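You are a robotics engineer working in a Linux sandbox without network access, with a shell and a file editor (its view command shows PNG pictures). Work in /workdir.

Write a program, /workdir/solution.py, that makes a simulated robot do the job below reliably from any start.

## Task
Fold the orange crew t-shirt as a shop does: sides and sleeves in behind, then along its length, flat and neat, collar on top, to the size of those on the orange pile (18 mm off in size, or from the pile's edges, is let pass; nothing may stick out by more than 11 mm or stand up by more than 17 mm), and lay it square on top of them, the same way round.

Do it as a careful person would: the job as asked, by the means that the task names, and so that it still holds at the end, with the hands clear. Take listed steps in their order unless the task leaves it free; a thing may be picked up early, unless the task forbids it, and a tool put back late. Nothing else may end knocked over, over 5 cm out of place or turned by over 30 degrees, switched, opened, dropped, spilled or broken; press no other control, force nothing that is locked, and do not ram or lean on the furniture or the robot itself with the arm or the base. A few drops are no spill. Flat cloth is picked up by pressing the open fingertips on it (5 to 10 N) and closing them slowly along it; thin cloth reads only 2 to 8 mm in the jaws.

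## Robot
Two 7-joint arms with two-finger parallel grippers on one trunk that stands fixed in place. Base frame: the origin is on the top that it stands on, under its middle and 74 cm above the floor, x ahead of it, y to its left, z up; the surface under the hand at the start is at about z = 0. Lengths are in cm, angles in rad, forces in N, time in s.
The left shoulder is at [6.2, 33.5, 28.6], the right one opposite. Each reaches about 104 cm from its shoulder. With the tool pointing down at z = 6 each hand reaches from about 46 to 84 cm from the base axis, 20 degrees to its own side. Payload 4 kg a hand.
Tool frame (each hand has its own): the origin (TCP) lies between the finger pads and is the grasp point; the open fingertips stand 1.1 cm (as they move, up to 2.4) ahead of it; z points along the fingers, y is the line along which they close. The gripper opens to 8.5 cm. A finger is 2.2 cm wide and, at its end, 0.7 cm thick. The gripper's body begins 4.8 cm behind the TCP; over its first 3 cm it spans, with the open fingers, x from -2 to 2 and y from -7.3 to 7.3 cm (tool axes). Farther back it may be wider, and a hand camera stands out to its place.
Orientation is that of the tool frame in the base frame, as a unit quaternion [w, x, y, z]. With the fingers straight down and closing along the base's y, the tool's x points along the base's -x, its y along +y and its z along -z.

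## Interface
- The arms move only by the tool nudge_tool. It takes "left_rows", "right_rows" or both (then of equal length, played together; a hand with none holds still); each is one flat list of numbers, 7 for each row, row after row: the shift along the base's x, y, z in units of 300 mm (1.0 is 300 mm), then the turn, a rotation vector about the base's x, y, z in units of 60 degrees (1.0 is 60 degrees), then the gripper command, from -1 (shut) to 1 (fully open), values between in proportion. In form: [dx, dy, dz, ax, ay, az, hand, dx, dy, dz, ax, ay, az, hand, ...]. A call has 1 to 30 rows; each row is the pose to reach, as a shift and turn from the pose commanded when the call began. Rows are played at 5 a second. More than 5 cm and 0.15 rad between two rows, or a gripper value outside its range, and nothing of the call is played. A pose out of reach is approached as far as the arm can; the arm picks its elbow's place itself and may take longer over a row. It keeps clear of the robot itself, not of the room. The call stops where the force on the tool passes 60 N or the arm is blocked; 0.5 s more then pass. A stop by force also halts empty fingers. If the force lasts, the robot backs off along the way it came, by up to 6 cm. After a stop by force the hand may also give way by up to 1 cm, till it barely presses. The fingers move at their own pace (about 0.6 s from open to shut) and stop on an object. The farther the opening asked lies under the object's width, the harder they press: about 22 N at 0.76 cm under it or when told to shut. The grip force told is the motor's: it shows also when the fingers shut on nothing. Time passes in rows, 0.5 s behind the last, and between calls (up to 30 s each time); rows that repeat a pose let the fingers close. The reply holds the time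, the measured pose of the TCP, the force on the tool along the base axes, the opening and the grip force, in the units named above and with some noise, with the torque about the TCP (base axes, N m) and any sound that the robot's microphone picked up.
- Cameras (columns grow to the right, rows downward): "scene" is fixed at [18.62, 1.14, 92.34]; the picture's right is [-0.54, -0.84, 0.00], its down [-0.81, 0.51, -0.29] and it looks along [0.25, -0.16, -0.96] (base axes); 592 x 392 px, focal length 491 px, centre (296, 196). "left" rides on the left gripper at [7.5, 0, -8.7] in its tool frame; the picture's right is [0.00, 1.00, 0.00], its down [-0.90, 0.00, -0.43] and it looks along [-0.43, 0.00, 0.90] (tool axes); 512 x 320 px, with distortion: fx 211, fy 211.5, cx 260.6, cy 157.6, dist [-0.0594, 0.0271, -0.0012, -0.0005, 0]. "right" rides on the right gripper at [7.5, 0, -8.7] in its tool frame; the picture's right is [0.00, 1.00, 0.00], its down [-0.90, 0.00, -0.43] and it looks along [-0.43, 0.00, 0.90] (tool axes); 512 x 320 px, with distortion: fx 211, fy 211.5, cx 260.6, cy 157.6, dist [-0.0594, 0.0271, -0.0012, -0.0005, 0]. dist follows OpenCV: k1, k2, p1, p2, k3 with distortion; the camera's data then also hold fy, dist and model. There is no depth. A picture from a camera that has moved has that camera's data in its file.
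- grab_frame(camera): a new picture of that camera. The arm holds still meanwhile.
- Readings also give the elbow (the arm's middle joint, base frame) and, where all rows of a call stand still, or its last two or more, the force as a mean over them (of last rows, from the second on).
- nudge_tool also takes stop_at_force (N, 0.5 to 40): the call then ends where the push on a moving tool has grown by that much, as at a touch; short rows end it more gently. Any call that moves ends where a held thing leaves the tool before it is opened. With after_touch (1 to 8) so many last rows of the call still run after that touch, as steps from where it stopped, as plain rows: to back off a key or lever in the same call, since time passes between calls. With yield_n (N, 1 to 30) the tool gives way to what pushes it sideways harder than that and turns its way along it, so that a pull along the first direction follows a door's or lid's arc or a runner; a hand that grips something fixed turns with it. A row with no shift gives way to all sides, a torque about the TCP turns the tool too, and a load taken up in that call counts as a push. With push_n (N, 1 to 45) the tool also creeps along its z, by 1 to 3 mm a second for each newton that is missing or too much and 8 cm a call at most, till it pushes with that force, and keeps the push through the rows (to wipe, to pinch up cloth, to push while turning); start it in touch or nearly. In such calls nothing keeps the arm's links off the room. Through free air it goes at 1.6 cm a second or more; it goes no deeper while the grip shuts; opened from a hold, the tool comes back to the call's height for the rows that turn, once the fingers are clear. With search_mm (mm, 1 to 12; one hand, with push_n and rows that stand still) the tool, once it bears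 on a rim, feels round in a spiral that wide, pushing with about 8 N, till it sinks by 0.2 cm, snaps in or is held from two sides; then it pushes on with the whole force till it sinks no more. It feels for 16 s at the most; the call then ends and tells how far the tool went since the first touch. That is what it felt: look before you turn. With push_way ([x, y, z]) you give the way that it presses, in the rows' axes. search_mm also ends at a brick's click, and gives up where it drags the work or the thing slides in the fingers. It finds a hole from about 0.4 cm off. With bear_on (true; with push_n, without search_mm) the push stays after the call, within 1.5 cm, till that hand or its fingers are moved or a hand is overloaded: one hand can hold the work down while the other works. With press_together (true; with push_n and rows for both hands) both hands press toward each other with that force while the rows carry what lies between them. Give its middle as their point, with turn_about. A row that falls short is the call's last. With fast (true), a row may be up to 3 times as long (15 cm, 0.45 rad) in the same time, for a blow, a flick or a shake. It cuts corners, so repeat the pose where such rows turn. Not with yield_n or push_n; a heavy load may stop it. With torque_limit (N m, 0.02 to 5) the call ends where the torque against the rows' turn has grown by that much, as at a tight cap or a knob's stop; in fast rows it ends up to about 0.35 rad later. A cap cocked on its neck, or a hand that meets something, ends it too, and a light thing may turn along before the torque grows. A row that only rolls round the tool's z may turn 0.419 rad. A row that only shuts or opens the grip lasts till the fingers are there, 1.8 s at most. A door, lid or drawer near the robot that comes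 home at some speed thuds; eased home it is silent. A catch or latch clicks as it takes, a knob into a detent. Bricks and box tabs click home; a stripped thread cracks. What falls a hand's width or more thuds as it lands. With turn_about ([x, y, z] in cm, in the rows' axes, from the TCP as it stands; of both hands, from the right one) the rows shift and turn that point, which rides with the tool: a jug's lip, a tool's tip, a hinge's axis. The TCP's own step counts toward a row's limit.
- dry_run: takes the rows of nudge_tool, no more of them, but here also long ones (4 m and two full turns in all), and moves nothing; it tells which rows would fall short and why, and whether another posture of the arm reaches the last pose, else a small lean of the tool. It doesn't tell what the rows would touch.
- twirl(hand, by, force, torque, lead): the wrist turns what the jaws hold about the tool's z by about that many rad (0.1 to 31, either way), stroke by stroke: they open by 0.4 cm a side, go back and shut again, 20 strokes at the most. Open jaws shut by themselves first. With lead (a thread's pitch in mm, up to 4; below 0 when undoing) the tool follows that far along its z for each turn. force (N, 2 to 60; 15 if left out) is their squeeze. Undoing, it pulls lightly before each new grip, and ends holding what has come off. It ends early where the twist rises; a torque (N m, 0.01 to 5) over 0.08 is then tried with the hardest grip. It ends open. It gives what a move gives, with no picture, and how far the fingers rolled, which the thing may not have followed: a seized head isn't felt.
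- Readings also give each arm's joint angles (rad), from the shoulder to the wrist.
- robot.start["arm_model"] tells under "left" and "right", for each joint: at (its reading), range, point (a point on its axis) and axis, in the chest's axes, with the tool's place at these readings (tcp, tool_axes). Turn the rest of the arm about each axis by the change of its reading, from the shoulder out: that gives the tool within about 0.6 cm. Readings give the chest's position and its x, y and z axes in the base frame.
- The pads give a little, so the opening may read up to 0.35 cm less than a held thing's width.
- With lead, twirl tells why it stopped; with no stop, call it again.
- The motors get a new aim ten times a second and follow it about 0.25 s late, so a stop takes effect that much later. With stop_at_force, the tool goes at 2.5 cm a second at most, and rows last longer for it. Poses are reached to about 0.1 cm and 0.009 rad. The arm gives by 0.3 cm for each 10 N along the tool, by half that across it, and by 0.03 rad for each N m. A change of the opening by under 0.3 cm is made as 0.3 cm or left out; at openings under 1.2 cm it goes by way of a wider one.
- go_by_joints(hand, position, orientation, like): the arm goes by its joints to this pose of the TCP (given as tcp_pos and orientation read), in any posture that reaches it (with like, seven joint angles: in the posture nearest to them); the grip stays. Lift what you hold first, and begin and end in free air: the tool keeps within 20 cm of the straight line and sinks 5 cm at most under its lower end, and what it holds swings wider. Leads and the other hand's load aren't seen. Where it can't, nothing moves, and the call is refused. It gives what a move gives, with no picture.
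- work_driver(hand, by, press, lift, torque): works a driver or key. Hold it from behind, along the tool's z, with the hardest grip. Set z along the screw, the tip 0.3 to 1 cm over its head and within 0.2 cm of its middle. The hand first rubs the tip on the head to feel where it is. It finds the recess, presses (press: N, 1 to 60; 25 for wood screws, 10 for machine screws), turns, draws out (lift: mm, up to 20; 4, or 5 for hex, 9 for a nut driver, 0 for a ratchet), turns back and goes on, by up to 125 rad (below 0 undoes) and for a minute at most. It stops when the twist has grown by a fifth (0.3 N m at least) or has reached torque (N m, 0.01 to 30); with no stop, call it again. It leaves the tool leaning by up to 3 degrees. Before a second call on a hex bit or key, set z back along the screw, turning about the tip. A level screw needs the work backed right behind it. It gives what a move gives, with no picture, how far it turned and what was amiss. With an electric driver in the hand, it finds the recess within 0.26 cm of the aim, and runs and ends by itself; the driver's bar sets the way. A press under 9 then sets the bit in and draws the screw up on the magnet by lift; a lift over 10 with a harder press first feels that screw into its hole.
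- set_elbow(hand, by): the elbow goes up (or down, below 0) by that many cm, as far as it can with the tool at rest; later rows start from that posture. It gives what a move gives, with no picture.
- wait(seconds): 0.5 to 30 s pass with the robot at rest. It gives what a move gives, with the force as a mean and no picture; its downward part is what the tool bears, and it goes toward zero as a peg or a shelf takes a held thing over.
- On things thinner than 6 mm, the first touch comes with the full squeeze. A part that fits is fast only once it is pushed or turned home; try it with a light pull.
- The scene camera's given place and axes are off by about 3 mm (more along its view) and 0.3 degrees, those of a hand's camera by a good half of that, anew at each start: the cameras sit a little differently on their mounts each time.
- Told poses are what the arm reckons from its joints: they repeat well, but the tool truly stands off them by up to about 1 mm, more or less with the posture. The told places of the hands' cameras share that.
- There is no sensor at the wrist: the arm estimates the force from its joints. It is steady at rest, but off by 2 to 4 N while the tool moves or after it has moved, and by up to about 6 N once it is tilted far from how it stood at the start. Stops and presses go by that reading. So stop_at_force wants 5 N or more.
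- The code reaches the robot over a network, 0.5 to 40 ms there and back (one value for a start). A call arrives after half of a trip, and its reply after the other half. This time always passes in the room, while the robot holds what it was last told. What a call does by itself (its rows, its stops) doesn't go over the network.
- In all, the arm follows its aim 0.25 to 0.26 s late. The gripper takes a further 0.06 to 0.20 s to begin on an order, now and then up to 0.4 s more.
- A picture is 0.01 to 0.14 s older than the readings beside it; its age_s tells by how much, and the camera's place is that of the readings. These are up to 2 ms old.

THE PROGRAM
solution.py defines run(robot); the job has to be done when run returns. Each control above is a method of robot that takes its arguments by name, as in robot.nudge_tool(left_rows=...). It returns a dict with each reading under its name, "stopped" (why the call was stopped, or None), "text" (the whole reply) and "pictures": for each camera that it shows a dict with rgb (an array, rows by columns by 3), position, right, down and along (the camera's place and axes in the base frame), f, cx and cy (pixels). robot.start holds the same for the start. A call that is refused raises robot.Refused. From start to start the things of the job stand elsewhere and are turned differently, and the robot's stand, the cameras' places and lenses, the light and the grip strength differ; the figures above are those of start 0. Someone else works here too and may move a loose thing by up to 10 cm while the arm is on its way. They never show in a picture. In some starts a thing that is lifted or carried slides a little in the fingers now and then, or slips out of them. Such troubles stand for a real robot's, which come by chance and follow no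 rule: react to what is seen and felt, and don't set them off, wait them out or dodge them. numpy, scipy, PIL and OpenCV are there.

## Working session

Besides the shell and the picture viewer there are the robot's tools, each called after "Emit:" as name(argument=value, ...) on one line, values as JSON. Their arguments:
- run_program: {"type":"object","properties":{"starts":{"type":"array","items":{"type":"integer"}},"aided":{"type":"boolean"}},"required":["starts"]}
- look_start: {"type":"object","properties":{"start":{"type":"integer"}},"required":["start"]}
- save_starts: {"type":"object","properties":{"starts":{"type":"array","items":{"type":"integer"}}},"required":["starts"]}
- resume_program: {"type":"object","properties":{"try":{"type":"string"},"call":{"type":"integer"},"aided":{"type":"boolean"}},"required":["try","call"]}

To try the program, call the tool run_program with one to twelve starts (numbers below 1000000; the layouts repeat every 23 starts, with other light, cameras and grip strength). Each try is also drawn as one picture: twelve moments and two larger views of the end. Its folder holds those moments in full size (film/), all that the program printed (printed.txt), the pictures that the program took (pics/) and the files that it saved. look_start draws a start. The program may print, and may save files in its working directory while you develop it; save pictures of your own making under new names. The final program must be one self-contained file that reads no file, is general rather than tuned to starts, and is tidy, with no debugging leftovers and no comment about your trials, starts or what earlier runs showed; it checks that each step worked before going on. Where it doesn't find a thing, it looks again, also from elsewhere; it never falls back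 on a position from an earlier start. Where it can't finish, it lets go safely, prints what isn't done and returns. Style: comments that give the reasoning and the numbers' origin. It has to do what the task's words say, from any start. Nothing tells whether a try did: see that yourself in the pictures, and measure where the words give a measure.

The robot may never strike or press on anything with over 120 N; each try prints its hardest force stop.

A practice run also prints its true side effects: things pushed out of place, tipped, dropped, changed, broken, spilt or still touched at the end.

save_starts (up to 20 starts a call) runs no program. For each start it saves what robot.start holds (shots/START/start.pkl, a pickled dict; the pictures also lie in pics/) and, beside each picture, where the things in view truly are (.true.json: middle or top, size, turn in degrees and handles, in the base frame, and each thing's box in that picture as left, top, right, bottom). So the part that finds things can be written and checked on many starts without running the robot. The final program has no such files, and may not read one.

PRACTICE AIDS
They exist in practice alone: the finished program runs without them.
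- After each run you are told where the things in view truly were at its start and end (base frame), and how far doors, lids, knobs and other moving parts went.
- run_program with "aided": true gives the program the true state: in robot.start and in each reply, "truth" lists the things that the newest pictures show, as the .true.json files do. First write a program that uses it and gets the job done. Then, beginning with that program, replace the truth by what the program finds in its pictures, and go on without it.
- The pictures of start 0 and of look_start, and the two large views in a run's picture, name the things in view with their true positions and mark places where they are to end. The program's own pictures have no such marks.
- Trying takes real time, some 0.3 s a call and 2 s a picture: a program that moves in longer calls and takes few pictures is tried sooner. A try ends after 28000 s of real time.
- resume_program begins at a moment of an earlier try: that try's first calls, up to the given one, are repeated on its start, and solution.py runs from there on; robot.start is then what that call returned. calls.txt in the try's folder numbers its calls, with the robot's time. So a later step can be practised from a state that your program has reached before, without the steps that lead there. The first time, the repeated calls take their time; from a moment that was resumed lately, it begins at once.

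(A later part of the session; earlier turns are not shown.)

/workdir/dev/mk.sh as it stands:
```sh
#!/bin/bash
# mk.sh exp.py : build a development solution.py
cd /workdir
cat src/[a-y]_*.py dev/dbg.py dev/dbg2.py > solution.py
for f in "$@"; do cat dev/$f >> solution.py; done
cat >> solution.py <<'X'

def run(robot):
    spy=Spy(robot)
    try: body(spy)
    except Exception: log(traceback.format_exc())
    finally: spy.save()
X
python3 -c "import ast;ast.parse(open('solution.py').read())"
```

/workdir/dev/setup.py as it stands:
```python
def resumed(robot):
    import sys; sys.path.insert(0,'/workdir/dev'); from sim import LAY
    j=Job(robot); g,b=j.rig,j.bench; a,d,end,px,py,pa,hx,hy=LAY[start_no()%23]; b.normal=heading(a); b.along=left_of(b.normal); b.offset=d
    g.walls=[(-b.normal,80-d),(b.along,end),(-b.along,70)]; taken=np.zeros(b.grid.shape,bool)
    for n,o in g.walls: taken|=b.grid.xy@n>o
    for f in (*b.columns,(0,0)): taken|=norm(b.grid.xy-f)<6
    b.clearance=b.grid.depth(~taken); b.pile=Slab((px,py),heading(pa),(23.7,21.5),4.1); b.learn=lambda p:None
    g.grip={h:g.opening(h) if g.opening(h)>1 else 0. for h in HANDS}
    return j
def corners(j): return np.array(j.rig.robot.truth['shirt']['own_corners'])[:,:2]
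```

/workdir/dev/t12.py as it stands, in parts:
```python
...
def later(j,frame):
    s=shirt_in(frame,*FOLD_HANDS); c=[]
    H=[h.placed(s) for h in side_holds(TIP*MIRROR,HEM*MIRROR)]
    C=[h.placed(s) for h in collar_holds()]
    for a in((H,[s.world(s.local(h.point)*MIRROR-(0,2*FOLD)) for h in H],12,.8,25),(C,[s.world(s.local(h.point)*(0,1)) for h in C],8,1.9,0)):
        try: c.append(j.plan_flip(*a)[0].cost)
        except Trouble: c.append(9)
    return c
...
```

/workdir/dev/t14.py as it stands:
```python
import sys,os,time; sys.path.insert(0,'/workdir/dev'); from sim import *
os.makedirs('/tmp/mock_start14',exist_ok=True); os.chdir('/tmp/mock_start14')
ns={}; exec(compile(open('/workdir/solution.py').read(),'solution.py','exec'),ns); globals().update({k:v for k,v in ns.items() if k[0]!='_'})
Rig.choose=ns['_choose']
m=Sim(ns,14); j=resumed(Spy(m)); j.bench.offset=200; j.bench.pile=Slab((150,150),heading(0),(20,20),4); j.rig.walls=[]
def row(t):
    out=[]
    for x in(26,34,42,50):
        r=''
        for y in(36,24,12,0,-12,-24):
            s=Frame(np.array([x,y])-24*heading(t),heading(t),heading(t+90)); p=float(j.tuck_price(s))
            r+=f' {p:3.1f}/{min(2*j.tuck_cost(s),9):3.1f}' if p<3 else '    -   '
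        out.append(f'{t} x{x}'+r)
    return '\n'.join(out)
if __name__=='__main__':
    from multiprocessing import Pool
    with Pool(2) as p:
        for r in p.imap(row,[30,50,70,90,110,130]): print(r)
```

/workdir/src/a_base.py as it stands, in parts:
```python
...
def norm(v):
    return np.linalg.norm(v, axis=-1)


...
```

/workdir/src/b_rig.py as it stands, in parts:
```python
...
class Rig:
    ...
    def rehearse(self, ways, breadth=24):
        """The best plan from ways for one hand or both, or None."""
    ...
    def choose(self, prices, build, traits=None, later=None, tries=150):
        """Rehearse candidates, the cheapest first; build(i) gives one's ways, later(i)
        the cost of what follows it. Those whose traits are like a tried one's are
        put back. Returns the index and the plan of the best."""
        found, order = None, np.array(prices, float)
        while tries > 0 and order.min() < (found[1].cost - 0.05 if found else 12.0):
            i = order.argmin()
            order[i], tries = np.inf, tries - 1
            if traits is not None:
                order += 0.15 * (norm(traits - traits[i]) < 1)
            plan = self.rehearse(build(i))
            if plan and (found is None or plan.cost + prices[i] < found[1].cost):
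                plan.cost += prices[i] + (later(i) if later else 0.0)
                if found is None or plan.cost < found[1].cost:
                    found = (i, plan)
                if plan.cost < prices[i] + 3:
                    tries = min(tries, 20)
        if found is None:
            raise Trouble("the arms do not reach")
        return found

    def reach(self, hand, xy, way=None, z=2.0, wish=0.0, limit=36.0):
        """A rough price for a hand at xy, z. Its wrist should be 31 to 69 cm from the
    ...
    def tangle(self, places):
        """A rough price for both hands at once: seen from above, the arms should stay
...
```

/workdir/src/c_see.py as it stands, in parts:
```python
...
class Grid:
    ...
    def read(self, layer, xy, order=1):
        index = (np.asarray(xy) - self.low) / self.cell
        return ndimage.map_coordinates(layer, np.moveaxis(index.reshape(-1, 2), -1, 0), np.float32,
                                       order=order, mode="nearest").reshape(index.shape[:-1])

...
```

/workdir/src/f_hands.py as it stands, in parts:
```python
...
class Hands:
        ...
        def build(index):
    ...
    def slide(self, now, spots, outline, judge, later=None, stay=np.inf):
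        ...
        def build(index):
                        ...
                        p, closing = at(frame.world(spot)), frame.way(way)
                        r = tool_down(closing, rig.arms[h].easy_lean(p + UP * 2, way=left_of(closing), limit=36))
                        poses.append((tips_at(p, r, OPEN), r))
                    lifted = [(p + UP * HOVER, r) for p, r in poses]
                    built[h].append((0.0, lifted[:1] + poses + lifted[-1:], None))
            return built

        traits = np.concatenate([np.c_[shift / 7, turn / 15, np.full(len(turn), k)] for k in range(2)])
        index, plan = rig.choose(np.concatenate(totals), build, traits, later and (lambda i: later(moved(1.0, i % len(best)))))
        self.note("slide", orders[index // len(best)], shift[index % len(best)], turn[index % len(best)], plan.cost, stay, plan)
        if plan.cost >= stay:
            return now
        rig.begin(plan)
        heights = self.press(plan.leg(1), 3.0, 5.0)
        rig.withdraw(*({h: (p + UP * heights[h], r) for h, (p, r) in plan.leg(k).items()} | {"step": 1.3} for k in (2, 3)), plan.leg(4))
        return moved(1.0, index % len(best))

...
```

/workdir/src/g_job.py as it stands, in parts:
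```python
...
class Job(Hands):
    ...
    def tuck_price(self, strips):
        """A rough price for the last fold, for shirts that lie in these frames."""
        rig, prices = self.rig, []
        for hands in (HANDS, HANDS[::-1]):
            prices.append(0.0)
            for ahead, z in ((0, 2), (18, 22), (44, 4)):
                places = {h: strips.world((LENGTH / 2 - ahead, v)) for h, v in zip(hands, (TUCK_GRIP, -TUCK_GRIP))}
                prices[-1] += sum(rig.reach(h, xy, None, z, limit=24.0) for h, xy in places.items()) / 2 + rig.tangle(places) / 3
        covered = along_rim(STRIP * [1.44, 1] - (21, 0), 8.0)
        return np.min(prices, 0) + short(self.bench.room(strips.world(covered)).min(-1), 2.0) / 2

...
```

```bash
cd /workdir; cat dev/exp10.py; cat dev/pk.py; cat runs/050_start60/log.txt | tail -30 | cut -c1-220; tail -3 runs/050_start60/calls.txt | cut -c1-200
```

```text
def film(j,h='scene'):
    p=j.rig.picture(h); j.frames.append(cv2.resize(p.rgb,(453,300),interpolation=cv2.INTER_AREA)); cv2.imwrite('top_00_film.png',np.hstack(j.frames)[:,:,::-1])
def carry(j,holds,paths,way,along=None,check=False):
    def build(i):
        B={}
        for h,H,P in zip(orders[i],holds,paths):
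            B[h]=[(price,poses+[j.carry_pose(h,np.array(p,float),H.closing(0)*n[1],np.array(n[2])+(way*l if np.ndim(l)==0 else l),along) for p,l in P],n) for price,poses,n in j.pinch_ways(h,H)]
        return B
    orders=list(itertools.permutations(HANDS,len(holds))); i,plan=j.rig.choose([0,0],build); log('NOTE',orders[i],plan.cost)
    j.pinch(plan,dict(zip(orders[i],holds)),check); return plan
def zlay(j,vs,vh,Hs,Hh,X=49.,Y=18.,less=1.):
    g=j.rig; holds=[Hold((47-vs,21.6-(vs-10.8)*.5),(0,1),1.8,4.,(1,0)),Hold((47.9-vh,-22.6),(0,-1),1.8,4.,(1,0))]; way=np.array([1.,0])
    def P(y,H):
        W=H-less; X_=X-(Hh-H)/2
        return [((36,y*.95,12),0),((28,y*.95+Y/2,36),0),((22,y*.95+Y,42),0),((X_-10,y+Y,H+4),0),((X_,y+Y,H+2.4),0),((X_-4,y+Y,H+1),0),((X_-W*.6,y+Y,H*.5+2.4),10),((X_-W,y+Y,3.6),20),((X_-W-4,y+Y,5),20),((X_-W-4,y+Y,14),10)]
    plan=carry(j,holds,[P(20.,Hs),P(-20.,Hh)],way,way,True)
    g.move(*(plan.leg(k) for k in(2,3,4))); w=(j.stretch(46,1.)-1.5-40)/2
    L=[{h:(plan.poses[h][k][0]+[0,w*sg,0],plan.poses[h][k][1]) for h,sg in zip(HANDS,(1,-1))} for k in range(5,12)]
    g.move(*L[:5]); j.let_go(L[5:])
def widths(cloth,ys):
    xy=cloth.view.grid.xy[cloth.mask]; return [np.round([xy[abs(xy[:,1]-y)<.6,0].min()-.12,xy[abs(xy[:,1]-y)<.6,0].max()+.12],1).tolist() for y in ys]
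def tuck(j,c,y0,pts=((9,15),(18,22),(28,17),(39,7)),w=8.,lean=15,zl=4.2,xs=(7.3,-7.3),roll=0):
    g=j.rig; T=pts[-1][0]
    holds=[Hold((c+x,y0),(0,1),0,w,(0,1),splays=[(-np.sign(x)*l,0) for l in(-8,4,16,26)]) for x in xs]
    P=lambda x:[((c+x,y0,5.5),0)]+[((c+x,y0-a,b),np.array([-np.sign(x)*roll*(b>10),0])) for a,b in pts]+[((c+x,y0-T-3,zl),lean),((c+x,y0-T-7,zl+1.5),lean),((c+x,y0-T-7,14),0)]
    plan=carry(j,holds,[P(x) for x in xs],np.array([0,1.])); n=3+len(pts)
    g.move(*(plan.leg(k) for k in range(2,n+1))); j.let_go([plan.leg(n+1),plan.leg(n+2)])
def strip_and_tuck(j,v,**k):
    cl=j.see_shirt(np.array([37,18.]),name='strip'+v,height=45); xy=cl.view.grid.xy[cl.mask]; lo,hi=np.percentile(xy[:,1],[.3,99.7])
    W=widths(cl,lo+np.array([2,12,24,33,41])); log('WID',lo,hi,W,[round(b-a,1) for a,b in W])
    tuck(j,np.mean(W[2]),(lo+hi)/2-.4,**k)
    cl=j.see_shirt(np.array([37,-12.]),name='packet'+v,height=45); xy=cl.view.grid.xy[cl.mask]; lo,hi=np.percentile(xy[:,1],[.3,99.7])
    W=widths(cl,lo+np.array([2,7,12,16,19])); log('WID',hi-lo,W,[round(b-a,1) for a,b in W])

def tuck2(j,c,y0,path,w=8.,xs=(7.,-7.)):
    # path: (x,y,z,turn,lean)
    g=j.rig
    holds=[Hold((c+x,y0),(0,1),0,w,(0,1),splays=[(-np.sign(x)*l,0) for l in(-8,4,16,26)]) for x in xs]
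    def build(i):
        B={}
        for h,H,x in zip(orders[i],holds,xs):
            B[h]=[(price,poses+[j.carry_pose(h,at(np.array([c+dx,y0+dy])+turned((x,0),t),z),turned(H.closing(0)*n[1],t),turned(np.array(n[2])+(0,l),t)) for dx,dy,z,t,l in path],n) for price,poses,n in j.pinch_ways(h,H)]
        return B
    orders=list(itertools.permutations(HANDS,2)); i,plan=g.choose([0,0],build); log('NOTE',orders[i],plan.cost)
    j.pinch(plan,dict(zip(orders[i],holds)),False); n=len(path)
    g.move(*(plan.leg(k) for k in range(2,n))); j.let_go([plan.leg(n),plan.leg(n+1)])
def body(robot):
    v=variant(); j=resumed(robot); g=j.rig; j.frames=[]; j.measure_pile=lambda *a:0
    end=lambda x,y,t:[(*(np.array([x,y])+turned((0,-a),t)),z,t,l) for a,z,l in((0,17,0),(11,7,0),(14,4.2,15),(18,5.7,15),(18,14,0))]
    P={'a':[(0,0,6,0,0),(0,0,28,0,0),(0,8,28,0,0),(0,0,28,0,0)]+end(0,-14,0),
       'b':[(0,0,6,0,0),(0,-4,28,0,0),(-8,-12,28,45,0),(-15,-19,28,90,0)]+end(-1,-19,90),
       'c':[(0,0,6,0,0),(0,-1,17,0,0),(0,-6,23,0,0)]+end(0,-15,0),
       'd':[(0,0,6,0,0),(0,-9,15,0,0),(0,-18,21,0,0)]+end(0,-28,0)}[v]
    tuck2(j,37.15,18.7,P,*([6.,(6.3,-6.3)] if v=='d' else []))
    cl=j.see_shirt(np.array([37.15+P[-3][0],18.7+P[-3][1]])+turned((0,11),P[-1][3]),name='packet'+v,height=45)
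    robot.wait(seconds=.5)
import sys,glob,cv2,numpy as np
rows=[]
for d in sorted(d for g in sys.argv[1:] for d in glob.glob('/workdir/runs/'+g)):
    L=open(d+'/log.txt').readlines(); print(d[-12:],*[l.strip()[:100] for l in L if any(k in l for k in('variant','Trouble','Error'))])
    for a,b in zip(L,L[1:]):
        if b.startswith('SEE'): print('  ',a.strip()[-118:])
        if b.startswith('WID'): print('  ',b.strip())
    ims=[]
    for f in sorted(glob.glob(d+'/top_*')):
        if 'film' in f: continue
        b=cv2.imread(f); h,w=b.shape[:2]; k=220 if 'strip' in f else 130; b=np.pad(b,((100,100),(100,100),(0,0)))[h//2-30:h//2+230,w//2+100-k:w//2+100+k].copy()
        for x in(k-98,k+98): b[::4,x]=255
        for y in(130-86,130+86): b[y,::4]=255
        cv2.putText(b,d.split('/')[-1][:3]+f.split('_')[-1][:-4],(2,12),0,.45,(0,0,0),1); ims.append(b)
    if ims: rows.append(np.hstack(ims))
W=max(r.shape[1] for r in rows); rows=[np.pad(r,((0,0),(0,W-r.shape[1]),(0,0))) for r in rows]; c=max(1,1900//W) if len(rows)>2 else 1; c=min(c,2)
while len(rows)%c: rows.append(rows[0]*0)
cv2.imwrite('/workdir/dev/v.png',np.vstack([np.hstack(rows[i:i+c]) for i in range(0,len(rows),c)]))
#13 nudge  t=217.8 real=4 l:[22.0, 40.0, 41.9] F[0.6, -0.1, -0.4] o0.32 r:[22.0, -3.9, 42.0] F[2.1, 3.5, -0.5] o0.36 
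#14 nudge  t=218.5 real=3 l:[22.1, 40.5, 41.9] F[-0.2, -1.9, -1.5] o0.32 r:[22.0, -4.5, 42.0] F[2.5, 5.6, 1.8] o0.36 
#15 nudge  t=222.1 real=26 l:[28.7, 39.7, 3.6] F[-0.1, 1.7, 0.1] o0.32 r:[28.5, -3.7, 3.6] F[2.5, 1.7, 0.4] o0.36 
#16 nudge  t=223.2 real=8 l:[27.8, 39.8, 3.9] F[-0.3, 1.1, -1.4] o4.03 r:[27.5, -3.8, 4.0] F[1.7, 0.1, 0.4] o3.99 
#17 nudge  t=223.9 real=3 l:[24.8, 39.8, 5.0] F[0.6, 1.7, -0.3] o4.03 r:[24.5, -3.8, 5.0] F[1.3, 0.2, 0.4] o3.99 
#18 nudge  t=224.9 real=3 l:[24.8, 39.8, 14.0] F[-0.7, 2.4, -1.0] o8.53 r:[24.5, -3.8, 14.0] F[1.0, 1.6, 0.3] o8.53 
#19 go_by  t=228.9 real=4 l:[31.3, 30.0, 35.1] F[0.8, 0.5, -0.6] o8.53 
#20 go_by  t=233.6 real=4 r:[31.2, 6.0, 35.0] F[1.5, 2.3, -0.2] o8.53 
#21 pic[2] left  [[32.6, -4.1, 0.2], [40.3, -4.3, 0.2], [27.8, 27.5, 0.1], [38.5, 32.7, 1.1]] [38.6, 42.9, 0.2] 0.51 2.6
#22 pic[3] right  [[32.6, -4.1, 0.2], [40.3, -4.3, 0.2], [27.8, 27.5, 0.1], [38.5, 32.7, 1.1]] [38.6, 42.9, 0.2] 0.51 2.6
SEE stripa area 922 print 60 unseen 0.0 centre [36.8 18.6]
WID -5.0 43.25 [[27.6, 46.9], [26.9, 46.9], [27.4, 46.9], [27.4, 46.4], [26.6, 45.4]] [19.3, 20.0, 19.5, 19.0, 18.8]
NOTE ('left', 'right') 0.3952673560614492
#23 go_by  t=237.9 real=4 l:[45.0, 18.7, 10.6] F[-0.3, 3.1, -0.1] o8.53 
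#24 go_by  t=246.8 real=8 r:[30.1, 18.7, 10.4] F[-0.1, 1.4, 0.7] o8.53 
#25 nudge  t=248.5 real=6 l:[45.1, 18.7, 1.9] F[-0.2, 2.9, 3.3] o8.08 r:[30.1, 18.8, 1.8] F[0.9, 0.9, 6.6] o8.13 
#26 nudge  t=250.4 real=18 l:[45.6, 18.7, 2.9] F[0.2, 2.0, 7.3] o0.71 r:[30.2, 19.0, 2.9] F[1.1, 2.3, 5.7] o0.76 
#27 nudge  t=254.1 real=32 l:[44.5, -23.2, 4.2] F[-0.6, 2.8, -0.1] o0.67 r:[29.8, -23.3, 4.2] F[-0.2, 3.8, 1.4] o0.63 
#28 nudge  t=255.2 real=10 l:[44.5, -24.3, 4.5] F[1.2, 1.7, -0.9] o3.97 r:[29.9, -24.2, 4.5] F[-1.2, 2.4, 1.2] o3.99 
#29 nudge  t=256.6 real=9 l:[44.5, -27.2, 5.7] F[-1.0, 2.3, -0.7] o3.97 r:[29.8, -27.2, 5.7] F[0.5, 2.1, 1.0] o3.99 
#30 nudge  t=258.3 real=6 l:[44.5, -27.3, 14.0] F[-0.2, 2.4, 0.1] o8.48 r:[29.8, -27.3, 14.0] F[1.4, 0.8, 0.1] o8.53 
#31 go_by  t=261.9 real=4 l:[48.0, 33.0, 35.0] F[-0.3, 1.7, -0.9] o8.48 
#32 go_by  t=265.7 real=4 l:[31.2, -0.1, 35.1] F[0.7, 1.4, -1.3] o8.48 
#33 go_by  t=268.7 real=2 r:[42.8, -24.0, 35.0] F[0.2, 2.4, 1.3] o8.53 
#34 pic[4] left  [[33.0, -4.7, 0.5], [42.2, -5.2, 0.7], [30.5, -12.9, 1.1], [36.7, -8.7, 1.6]] [40.4, -2.7, 0.4] 0.29 3.5
#35 pic[5] right  [[33.0, -4.7, 0.5], [42.2, -5.2, 0.7], [30.5, -12.9, 1.1], [36.7, -8.7, 1.6]] [40.4, -2.7, 0.4] 0.29 3.5
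SEE packeta area 519 print 64 unseen 0.0 centre [ 36.8 -14.5]
WID 24.75 [[25.9, 46.6], [26.1, 47.4], [26.1, 47.6], [25.9, 47.9], [25.6, 48.4]] [20.7, 21.3, 21.5, 22.0, 22.8]
#36 wait  t=270.1 real=1 l:[31.2, -0.0, 35.1] F[0.7, 1.4, -1.3] o8.48 r:[42.8, -24.0, 35.0] F[-0.1, 2.2, 1.3] o8.53 
END real 251 sim 270.1
113 268.7 s grab_frame
114 268.7 s grab_frame
115 270.1 s wait
```

```bash
cd /workdir; python3 dev/pk.py '05[0-7]_*'
```

```text
/050_start60 variant ['a']
    pic[3] right  [[32.6, -4.1, 0.2], [40.3, -4.3, 0.2], [27.8, 27.5, 0.1], [38.5, 32.7, 1.1]] [38.6, 42.9, 0.2] 0.51 2.6
   WID -5.0 43.25 [[27.6, 46.9], [26.9, 46.9], [27.4, 46.9], [27.4, 46.4], [26.6, 45.4]] [19.3, 20.0, 19.5, 19.0, 18.8]
   pic[5] right  [[33.0, -4.7, 0.5], [42.2, -5.2, 0.7], [30.5, -12.9, 1.1], [36.7, -8.7, 1.6]] [40.4, -2.7, 0.4] 0.29 3.5
   WID 24.75 [[25.9, 46.6], [26.1, 47.4], [26.1, 47.6], [25.9, 47.9], [25.6, 48.4]] [20.7, 21.3, 21.5, 22.0, 22.8]
/051_start60 variant ['b']
    pic[3] right  [[33.8, -4.8, 0.6], [40.1, -5.1, 0.2], [25.8, 27.5, 0.8], [39.6, 32.3, 1.2]] [38.8, 42.6, 0.6] 0.48 2.8
   WID -5.25 42.75 [[27.6, 46.9], [27.9, 46.6], [28.6, 46.1], [26.1, 45.6], [27.9, 44.4]] [19.3, 18.7, 17.5, 19.5, 16.5]
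   ic[5] right  [[34.3, -5.2, 0.3], [42.2, -4.9, 0.4], [25.3, -16.8, 0.2], [38.8, -11.6, 2.1]] [37.0, -2.0, 0.5] 0.27 4.1
   WID 25.0 [[27.4, 45.9], [25.6, 46.4], [26.4, 47.1], [26.1, 47.6], [25.9, 48.1]] [18.5, 20.8, 20.7, 21.5, 22.2]
/052_start60 variant ['c']
    pic[3] right  [[35.1, -4.8, 0.2], [40.5, -5.0, 0.2], [26.7, 27.3, 0.7], [42.2, 31.9, 1.2]] [38.7, 42.4, 0.4] 0.46 2.9
   WID -5.5 42.5 [[29.1, 47.1], [28.9, 47.1], [29.4, 46.9], [26.9, 46.1], [28.9, 44.9]] [18.0, 18.2, 17.5, 19.2, 16.0]
   ic[5] right  [[34.5, -5.1, 0.5], [42.4, -6.3, 0.7], [26.3, -17.5, 0.1], [41.0, -11.0, 2.5]] [36.5, -2.1, 0.2] 0.27 3.9
   WID 25.25 [[28.1, 46.6], [26.1, 47.4], [27.1, 48.1], [26.9, 48.6], [26.6, 48.9]] [18.5, 21.3, 21.0, 21.7, 22.3]
/053_start60 variant ['d']
    pic[3] right  [[33.6, -4.6, 0.5], [40.8, -5.0, 0.2], [26.2, 27.5, 0.7], [39.9, 32.2, 1.2]] [38.8, 42.7, 0.7] 0.48 2.8
   WID -5.25 42.75 [[27.6, 47.4], [27.6, 46.9], [28.4, 46.4], [26.4, 45.9], [27.9, 44.6]] [19.8, 19.3, 18.0, 19.5, 16.7]
   ic[5] right  [[32.9, -4.9, 0.3], [41.9, -5.1, 0.5], [26.3, -16.0, 1.2], [40.2, -12.2, 2.4]] [38.9, -2.5, 0.8] 0.26 4.0
   WID 24.75 [[26.9, 45.9], [27.1, 46.4], [26.6, 46.9], [27.1, 47.4], [27.1, 48.1]] [19.0, 19.3, 20.3, 20.3, 21.0]
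/054_start60 variant ['a']
   #13 pic[1] right  [[31.3, 9.5, 0.4], [43.2, 7.8, 0.2], [33.5, 3.7, 1.1], [37.0, 4.8, 2.1]] [38.7, 12.3, 0.2] 0.27 4.4
/055_start60 variant ['b']
   12 pic[1] right  [[30.2, -8.8, 1.2], [31.5, 8.2, 0.6], [37.1, -4.7, 0.5], [35.6, -0.5, 1.6]] [28.6, 1.9, 0.4] 0.28 4.4
/056_start60 variant ['c']
   #14 pic[1] right  [[31.8, 8.6, 0.6], [41.9, 5.8, 0.2], [32.6, 3.3, 0.7], [37.3, 3.5, 2.5]] [39.3, 10.6, 0.2] 0.27 4.3
/057_start60 variant ['d']
   ic[1] right  [[32.6, -5.1, 0.2], [41.0, -9.3, 0.1], [30.9, -11.5, 1.4], [38.0, -10.0, 3.1]] [39.7, -2.3, 0.2] 0.28 3.9
```

View /workdir/dev/v.png

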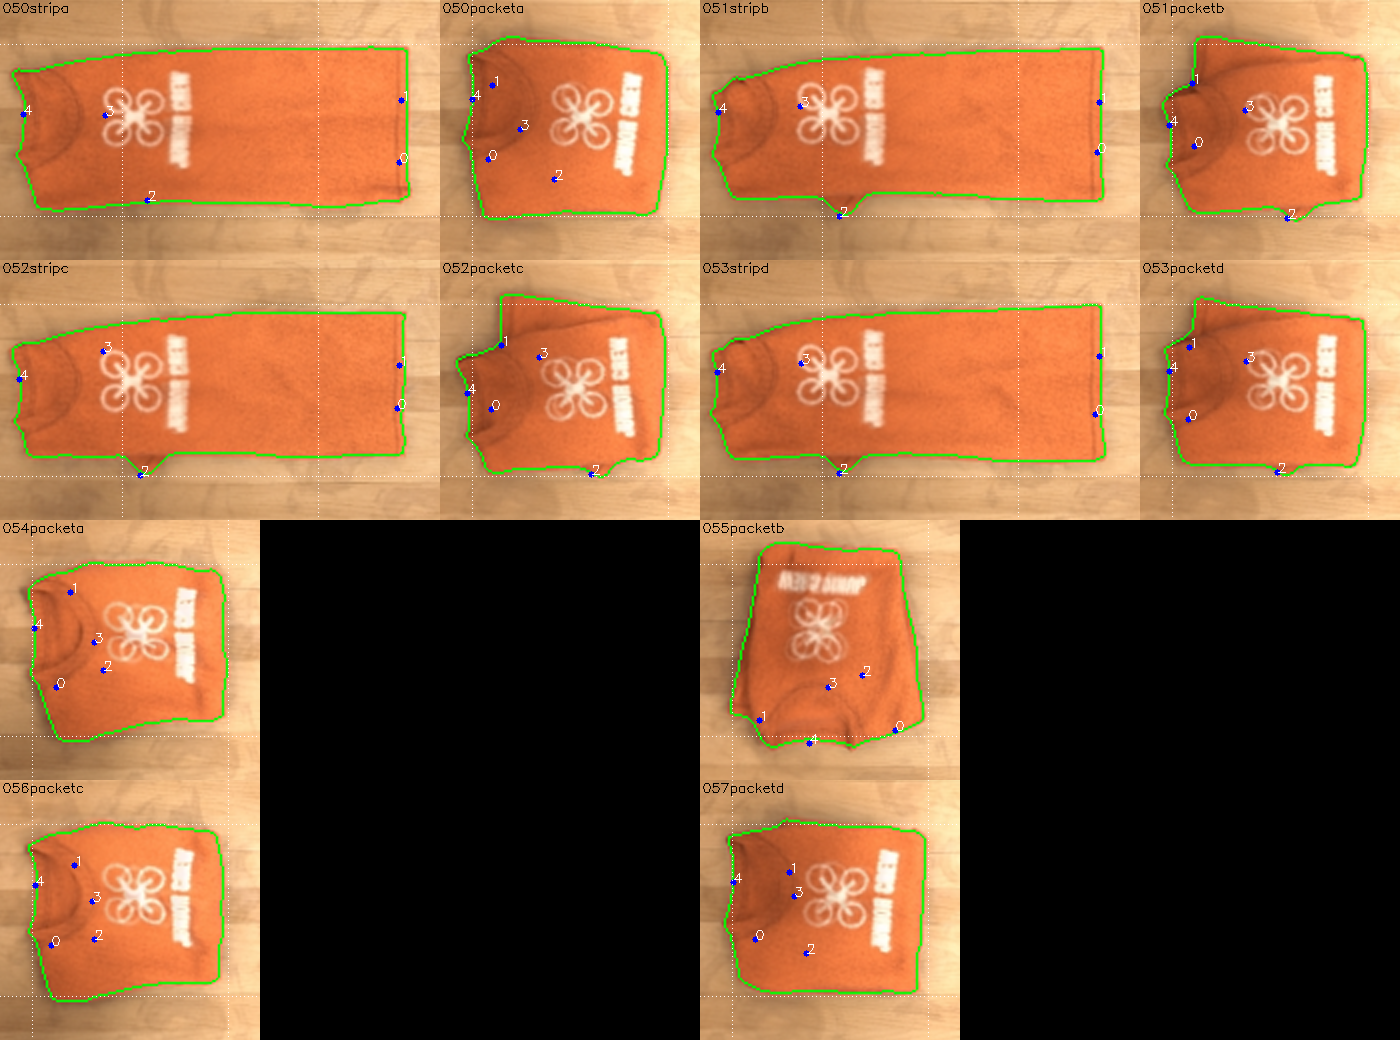

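```bash
cd /workdir; python3 - <<'X'
s=open('src/g_job.py').read()
s=s.replace('''                prices[-1] += sum(rig.reach(h, xy, None, z, limit=24.0) for h, xy in places.items()) / 2 + rig.tangle(places) / 3
''','''                way = None if ahead else strips.second
                prices[-1] += sum(rig.reach(h, xy, way, z, limit=24.0) for h, xy in places.items()) / 2 + rig.tangle(places) / 3
''')
open('src/g_job.py','w').write(s)
s=open('src/b_rig.py').read()
s=s.replace('''            if traits is not None:
                order += 0.15 * (norm(traits - traits[i]) < 1)
            plan = self.rehearse(build(i))
            if plan and (found is None or plan.cost + prices[i] < found[1].cost):
                plan.cost += prices[i] + (later(i) if later else 0.0)
                if found''','''            after = later(i) if later else 0.0
            if traits is not None:
                order += (0.15 + after / 10) * (norm(traits - traits[i]) < 1)
            plan = self.rehearse(build(i)) if after < 9 else None
            if plan:
                plan.cost += prices[i] + after
                if found''')
open('src/b_rig.py','w').write(s)
X
dev/mk.sh setup.py exp4.py; export OMP_NUM_THREADS=1; time timeout 500 python3 dev/t14.py; dev/mk.sh exp4.py; timeout 400 python3 dev/sim.py 2,7,3,6 'NOTE lay,NOTE sl,NOTE tu,STAY,Trouble'
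```

```text
30 x26    -       -    2.6/9.0    -       -       -   
30 x34    -       -       -       -       -       -   
30 x42 2.7/9.0    -       -       -       -       -   
30 x50 2.7/9.0 1.1/9.0 2.2/9.0 3.0/9.0    -       -   
50 x26    -       -       -       -    2.5/9.0    -   
50 x34    -       -       -       -       -       -   
50 x42    -    1.9/9.0 1.1/1.3    -       -       -   
50 x50    -    0.6/1.0 0.4/0.7 2.2/9.0 1.8/9.0    -   
70 x26    -    1.4/9.0    -       -       -       -   
70 x34 1.9/9.0 0.4/1.9    -       -    2.5/9.0    -   
70 x42    -    0.4/0.9 0.9/9.0 1.3/9.0 2.5/0.8    -   
70 x50    -    0.6/0.7 0.8/0.6 1.2/1.1    -       -   
90 x26 1.7/9.0 1.0/9.0 1.6/9.0 0.6/1.5    -       -   
90 x34 1.1/9.0 0.8/0.7 0.7/0.6 1.0/0.4    -       -   
90 x42 1.8/9.0 0.9/0.3 0.8/0.3 1.9/0.3    -       -   
90 x50 2.4/9.0 1.1/0.4 1.0/0.4 2.6/0.4    -       -   
110 x26 1.6/9.0 1.3/0.3 1.4/0.2 0.5/0.3    -       -   
110 x34 1.0/0.5 0.6/0.2 0.5/0.2 1.9/0.3    -       -   
110 x42 1.1/0.4 0.7/0.2 0.7/0.3    -       -       -   
110 x50 1.1/0.3 0.8/0.3 2.4/0.4    -       -       -   
130 x26 1.5/0.8    -    1.2/0.3 0.3/0.2    -       -   
130 x34 0.7/0.3 0.4/0.4 0.3/0.3 1.9/0.2    -       -   
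130 x42 0.7/0.4 0.5/0.4 1.2/0.3    -       -       -   
130 x50 0.8/0.5 1.6/0.4    -       -       -       -   
== 2 21s
NOTE lay ('left',) [28.0, -16.0] -10 -100 58.0 0.04 0.03 0.02 cpu 10
NOTE lay ('left', 'right') [48.0, 0.0] 50 -40 40.0 0.68 0.57 0.41 cpu 12
NOTE lay ('left', 'right') [56.0, 2.0] 60 -30 48.0 1.3 0.75 0.16 cpu 16
NOTE lay ('left', 'right') [40.0, 22.0] 50 140 -6.0 0.71 0.5 0.39 cpu 18
STAY 0.47175565858965096 0.30365083074394517
NOTE tuck ('left', 'right') [32.6, -0.7] 50 0.33 cpu 20
== 7 20s
NOTE lay ('left',) [28.0, -16.0] -10 -100 58.0 0.05 0.03 0.02 cpu 10
NOTE lay ('left', 'right') [48.0, 2.0] 50 -40 40.0 0.72 0.61 0.48 cpu 12
NOTE lay ('left', 'right') [62.0, 14.0] 70 -20 48.0 1.2 0.7 0.14 cpu 15
NOTE lay ('left', 'right') [40.0, 22.0] 50 140 -6.0 0.62 0.48 0.39 cpu 17
NOTE lay ('left', 'right') [46.0, 14.0] 60 -30 -6.0 0.64 0.48 0.39 cpu 17
STAY 0.4712989063456664 0.3036003356891429
NOTE tuck ('left', 'right') [32.6, -0.7] 50 0.33 cpu 19
== 3 67s
NOTE lay ('right',) [42.0, 0.0] 110 20 58.0 0.18 0.12 0.11 cpu 29
NOTE lay ('left', 'right') [18.0, -24.0] 170 -100 33.0 2.33 1.21 0.75 cpu 32
NOTE lay ('left', 'right') [56.0, -2.0] 90 0 42.0 3.47 3.43 2.02 cpu 33
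NOTE lay ('left', 'right') [26.0, -10.0] 90 180 -6.0 3.99 3.52 2.47 cpu 35
STAY 4.347979807857139 4.182085737881255
NOTE slide ('left', 'right') [-2.0, 0.0] -10 3.04 4.05 cpu 57
STAY 2.9485692626117923 2.4469427135516635
NOTE slide ('left', 'right') [0.0, 0.0] 0 3.03 2.65 cpu 78
NOTE tuck ('right', 'left') [28.7, -31.8] 80 1.0 cpu 78
== 6 353s
NOTE lay ('right',) [44.0, -42.0] 30 -60 58.0 0.11 0.09 0.06 cpu 28
NOTE lay ('left', 'right') [46.0, -12.0] 90 0 26.0 1.65 1.43 0.48 cpu 30
NOTE lay ('left', 'right') [56.0, -30.0] 90 0 42.0 4.56 3.52 1.29 cpu 32
NOTE lay ('left', 'right') [26.0, -20.0] 90 180 -6.0 3.65 3.59 3.06 cpu 34
STAY 14.552246953838146 13.996695817796011
NOTE slide ('left', 'right') [-2.0, 4.0] 0 10.52 14.25 cpu 220
STAY 9.747254636221264 9.505767340177629
NOTE slide ('left', 'right') [0.0, 0.0] 0 9.87 9.45 cpu 362
NOTE tuck ('right', 'left') [32.8, -38.2] 90 0.56 cpu 362
real	0m13.565s
user	0m23.641s
sys	0m0.152s
```

```bash
cd /workdir; sed -i 's/later and (lambda i: later(moved(1.0, i % len(best)))))/later and (lambda i: later(moved(1.0, i % len(best)))), 40)/' src/f_hands.py; dev/mk.sh exp4.py
```

```text
(no output)
```

Emit:
run_program(starts=[460,461,462,464,465,468,469,471,474,478,479,481], aided=true)

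```text
start 460: the program ran to its end; ended at 300 s after 146 calls; force stops 0; side effects: none; picture: runs/058_start460/film.png
truly, at the start (base frame, cm): orange crew t-shirt middle [42.4, -1.8, 3.0], its own corners (two of the hem, then the upper outer ends) [[50.2, -3.7, 0.2], [43.5, 1.1, 0.5], [43.5, 6.8, 0.1], [48.0, -10.6, 0.1]], the middle of its top edge [32.5, 0.6, 0.9], 18% lying open; folded orange t-shirt middle [31.6, 28.5, 3.1], turned 113.0 degrees; folded orange t-shirt middle [30.8, 27.5, 1.0], turned 111.0 degrees
truly, at the end (base frame, cm): orange crew t-shirt middle [45.2, -5.7, 0.4], its own corners (two of the hem, then the upper outer ends) [[58.6, -14.6, -5.7], [52.1, -24.7, 0.2], [25.2, -18.8, 0.1], [54.0, 18.8, 1.4]], the middle of its top edge [31.0, 5.5, 0.4], 67% lying open

start 461: the program ran to its end; ended at 279 s after 137 calls; force stops 0; side effects: none; picture: runs/058_start461/film.png
truly, at the start (base frame, cm): orange crew t-shirt middle [33.5, -16.7, 3.0], its own corners (two of the hem, then the upper outer ends) [[41.5, -17.5, 0.2], [34.2, -13.6, 0.5], [33.4, -8.0, 0.1], [40.4, -24.6, 0.1]], the middle of its top edge [23.4, -15.8, 0.9], 18% lying open; folded orange t-shirt middle [31.4, 28.7, 3.1], turned 63.0 degrees
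truly, at the end (base frame, cm): orange crew t-shirt middle [41.6, -18.9, 1.0], its own corners (two of the hem, then the upper outer ends) [[43.1, -37.5, 0.8], [51.5, -22.6, 1.0], [45.5, 5.7, 1.4], [22.7, -32.4, 0.1]], the middle of its top edge [28.7, -6.4, 0.9], 58% lying open

start 462: the program ran to its end; ended at 53 s after 18 calls; force stops 0; side effects: crew tee is still touched; picture: runs/058_start462/film.png
truly, at the start (base frame, cm): orange crew t-shirt middle [51.8, 32.3, 3.0], its own corners (two of the hem, then the upper outer ends) [[55.1, 25.0, 0.2], [54.7, 33.3, 0.5], [59.2, 36.8, 0.1], [48.4, 22.4, 0.1]], the middle of its top edge [47.4, 41.5, 0.9], 18% lying open; folded orange t-shirt middle [68.1, 52.4, 3.1], turned 36.0 degrees; folded orange t-shirt middle [67.7, 53.4, 1.0], turned 33.0 degrees
truly, at the end (base frame, cm): orange crew t-shirt middle [51.6, 32.7, 2.7], its own corners (two of the hem, then the upper outer ends) [[55.1, 25.1, 0.2], [54.8, 33.5, 0.3], [59.3, 37.0, 0.1], [48.3, 22.5, 0.1]], the middle of its top edge [48.3, 40.9, 0.6], 18% lying open; folded orange t-shirt middle [67.7, 53.4, 1.0], turned 33.0 degrees; folded orange t-shirt middle [68.1, 52.4, 3.1], turned 36.0 degrees

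start 464: the program ran to its end; ended at 177 s after 85 calls; force stops 1, the hardest at 60 N; side effects: crew tee is still touched; picture: runs/058_start464/film.png
truly, at the start (base frame, cm): orange crew t-shirt middle [19.6, -3.7, 3.0], its own corners (two of the hem, then the upper outer ends) [[24.4, -10.1, 0.2], [22.2, -2.1, 0.5], [25.8, 2.3, 0.1], [18.4, -14.1, 0.1]], the middle of its top edge [13.3, 4.3, 0.9], 18% lying open; folded orange t-shirt middle [46.7, 35.0, 3.1], turned 63.0 degrees
truly, at the end (base frame, cm): orange crew t-shirt middle [41.8, 15.9, 1.6], its own corners (two of the hem, then the upper outer ends) [[16.9, 7.4, 5.2], [37.9, -10.3, 0.2], [65.9, 9.2, -5.0], [36.5, 43.0, 3.8]], the middle of its top edge [55.1, 22.6, 4.4], 76% lying open; folded orange t-shirt middle [46.7, 35.0, 3.1], turned 63.0 degrees; folded orange t-shirt middle [45.1, 34.7, 1.0], turned 61.0 degrees; parts bin middle [31.1, 72.8, 6.3], turned 47.0 degrees

start 465: the program ran to its end; ended at 184 s after 83 calls; force stops 0; side effects: none; picture: runs/058_start465/film.png
truly, at the start (base frame, cm): orange crew t-shirt middle [55.5, 28.2, 3.0], its own corners (two of the hem, then the upper outer ends) [[56.4, 20.2, 0.2], [58.6, 28.2, 0.5], [63.9, 30.2, 0.1], [49.2, 19.8, 0.1]], the middle of its top edge [54.2, 38.3, 0.9], 18% lying open
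truly, at the end (base frame, cm): orange crew t-shirt middle [40.9, 20.3, 0.6], its own corners (two of the hem, then the upper outer ends) [[67.6, 25.6, 2.1], [55.9, -0.4, -3.8], [29.1, 7.9, 0.1], [40.7, 40.8, 0.5]], the middle of its top edge [20.0, 28.5, 0.2], 79% lying open

start 468: the program ran to its end; ended at 151 s after 55 calls; force stops 0; side effects: crew tee is still touched; picture: runs/058_start468/film.png
truly, at the start (base frame, cm): orange crew t-shirt middle [17.5, 57.6, 3.0], its own corners (two of the hem, then the upper outer ends) [[25.4, 56.3, 0.2], [18.3, 60.6, 0.5], [17.9, 66.2, 0.1], [23.8, 49.2, 0.1]], the middle of its top edge [7.4, 59.1, 0.9], 18% lying open
truly, at the end (base frame, cm): orange crew t-shirt middle [4.5, 2.3, 17.3], its own corners (two of the hem, then the upper outer ends) [[17.3, 6.2, 0.6], [25.4, 17.5, 25.3], [0.5, -5.1, 22.7], [-15.6, -3.8, 13.8]], the middle of its top edge [-10.9, -3.8, 13.9], 18% lying open

start 469: the program ran to its end; ended at 344 s after 146 calls; force stops 0; side effects: none; picture: runs/058_start469/film.png
truly, at the start (base frame, cm): orange crew t-shirt middle [35.7, 13.9, 3.0], its own corners (two of the hem, then the upper outer ends) [[38.8, 6.4, 0.2], [38.7, 14.7, 0.5], [43.3, 18.0, 0.1], [31.9, 4.1, 0.1]], the middle of its top edge [31.7, 23.2, 0.9], 18% lying open; folded orange t-shirt middle [51.9, 40.8, 3.1], turned 19.0 degrees; folded orange t-shirt middle [50.9, 41.2, 1.0], turned 16.0 degrees
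truly, at the end (base frame, cm): orange crew t-shirt middle [41.0, 4.5, 1.0], its own corners (two of the hem, then the upper outer ends) [[29.8, 9.5, 0.7], [39.9, 14.6, 1.3], [36.2, 8.0, 0.6], [39.2, 10.0, 1.7]], the middle of its top edge [38.5, 16.4, 0.2], 30% lying open; folded orange t-shirt middle [51.9, 40.8, 3.1], turned 19.0 degrees; folded orange t-shirt middle [50.9, 41.2, 1.0], turned 16.0 degrees

start 471: the program ran to its end; ended at 245 s after 128 calls; force stops 0; side effects: crew tee on the floor; picture: runs/058_start471/film.png
truly, at the start (base frame, cm): orange crew t-shirt middle [40.6, 15.5, 3.0], its own corners (two of the hem, then the upper outer ends) [[42.6, 7.7, 0.2], [43.7, 15.9, 0.5], [48.7, 18.6, 0.1], [35.5, 6.3, 0.1]], the middle of its top edge [38.0, 25.3, 0.9], 18% lying open; folded orange t-shirt middle [53.0, 46.0, 3.1], turned 62.0 degrees; folded orange t-shirt middle [51.4, 45.8, 1.0], turned 59.0 degrees
truly, at the end (base frame, cm): orange crew t-shirt middle [45.4, -4.1, -72.6], its own corners (two of the hem, then the upper outer ends) [[51.9, 12.7, -73.8], [64.0, 12.9, -73.8], [49.2, -17.2, -73.9], [32.0, -7.7, -73.5]], the middle of its top edge [32.5, -15.8, -73.5], 41% lying open

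start 474: the program ran to its end; ended at 301 s after 140 calls; force stops 0; side effects: none; picture: runs/058_start474/film.png
truly, at the start (base frame, cm): orange crew t-shirt middle [39.8, 39.5, 3.0], its own corners (two of the hem, then the upper outer ends) [[47.7, 38.3, 0.2], [40.6, 42.5, 0.5], [40.0, 48.1, 0.1], [46.3, 31.3, 0.1]], the middle of its top edge [29.7, 40.8, 0.9], 18% lying open; folded orange t-shirt middle [35.8, 67.7, 3.1], turned 107.0 degrees; folded orange t-shirt middle [34.9, 66.4, 1.0], turned 105.0 degrees
truly, at the end (base frame, cm): orange crew t-shirt middle [25.3, 6.5, 1.6], its own corners (two of the hem, then the upper outer ends) [[35.4, 1.2, 0.2], [23.7, -2.5, 1.6], [29.1, -0.4, 1.6], [23.9, 3.0, 1.4]], the middle of its top edge [31.5, -4.5, 0.2], 28% lying open

start 478: the program ran to its end; ended at 153 s after 76 calls; force stops 0; side effects: crew tee is still touched; picture: runs/058_start478/film.png
truly, at the start (base frame, cm): orange crew t-shirt middle [31.3, -23.5, 3.0], its own corners (two of the hem, then the upper outer ends) [[39.4, -24.0, 0.2], [31.9, -20.5, 0.5], [30.8, -14.9, 0.1], [38.5, -31.2, 0.1]], the middle of its top edge [21.2, -23.1, 0.9], 18% lying open; folded orange t-shirt middle [24.3, 13.8, 3.1], turned 91.0 degrees
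truly, at the end (base frame, cm): orange crew t-shirt middle [19.7, -26.7, 29.7], its own corners (two of the hem, then the upper outer ends) [[19.3, -44.9, 52.3], [16.1, -12.4, 52.8], [15.9, -9.0, 15.4], [20.3, -46.1, 14.3]], the middle of its top edge [19.3, -25.3, 8.4], 14% lying open

start 479: the program ran to its end; ended at 97 s after 33 calls; force stops 0; side effects: crew tee is still touched; picture: runs/058_start479/film.png
truly, at the start (base frame, cm): orange crew t-shirt middle [31.9, 2.6, 3.0], its own corners (two of the hem, then the upper outer ends) [[39.2, -0.8, 0.2], [33.5, 5.3, 0.5], [34.6, 10.8, 0.1], [35.7, -7.1, 0.1]], the middle of its top edge [22.6, 6.8, 0.9], 18% lying open; folded orange t-shirt middle [34.4, 38.7, 3.1], turned 67.0 degrees; folded orange t-shirt middle [33.4, 38.4, 1.0], turned 65.0 degrees
truly, at the end (base frame, cm): orange crew t-shirt middle [10.7, 5.8, 6.1], its own corners (two of the hem, then the upper outer ends) [[7.1, -0.9, 0.2], [-4.7, 4.9, 0.2], [-2.8, 2.0, 27.1], [27.1, 7.7, 0.1]], the middle of its top edge [7.6, 6.7, 10.6], 26% lying open; folded orange t-shirt middle [34.4, 38.7, 3.1], turned 67.0 degrees; folded orange t-shirt middle [33.4, 38.4, 1.0], turned 65.0 degrees

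start 481: the program ran to its end; ended at 125 s after 49 calls; force stops 0; side effects: crew tee is still touched; picture: runs/058_start481/film.png
truly, at the start (base frame, cm): orange crew t-shirt middle [27.4, -0.4, 3.0], its own corners (two of the hem, then the upper outer ends) [[29.8, -8.1, 0.2], [30.4, 0.2, 0.5], [35.3, 3.2, 0.1], [22.8, -9.8, 0.1]], the middle of its top edge [24.2, 9.3, 0.9], 18% lying open; folded orange t-shirt middle [43.6, 28.3, 3.1], turned 19.0 degrees; folded orange t-shirt middle [42.5, 28.6, 1.0], turned 16.0 degrees
truly, at the end (base frame, cm): orange crew t-shirt middle [17.9, 1.8, 6.9], its own corners (two of the hem, then the upper outer ends) [[-4.3, -8.9, 20.0], [13.1, -3.9, 1.8], [37.6, 15.8, 20.7], [8.0, -13.0, 0.1]], the middle of its top edge [25.8, 9.2, 0.2], 31% lying open; folded orange t-shirt middle [43.6, 28.3, 3.1], turned 19.0 degrees; folded orange t-shirt middle [42.5, 28.6, 1.0], turned 16.0 degrees
```

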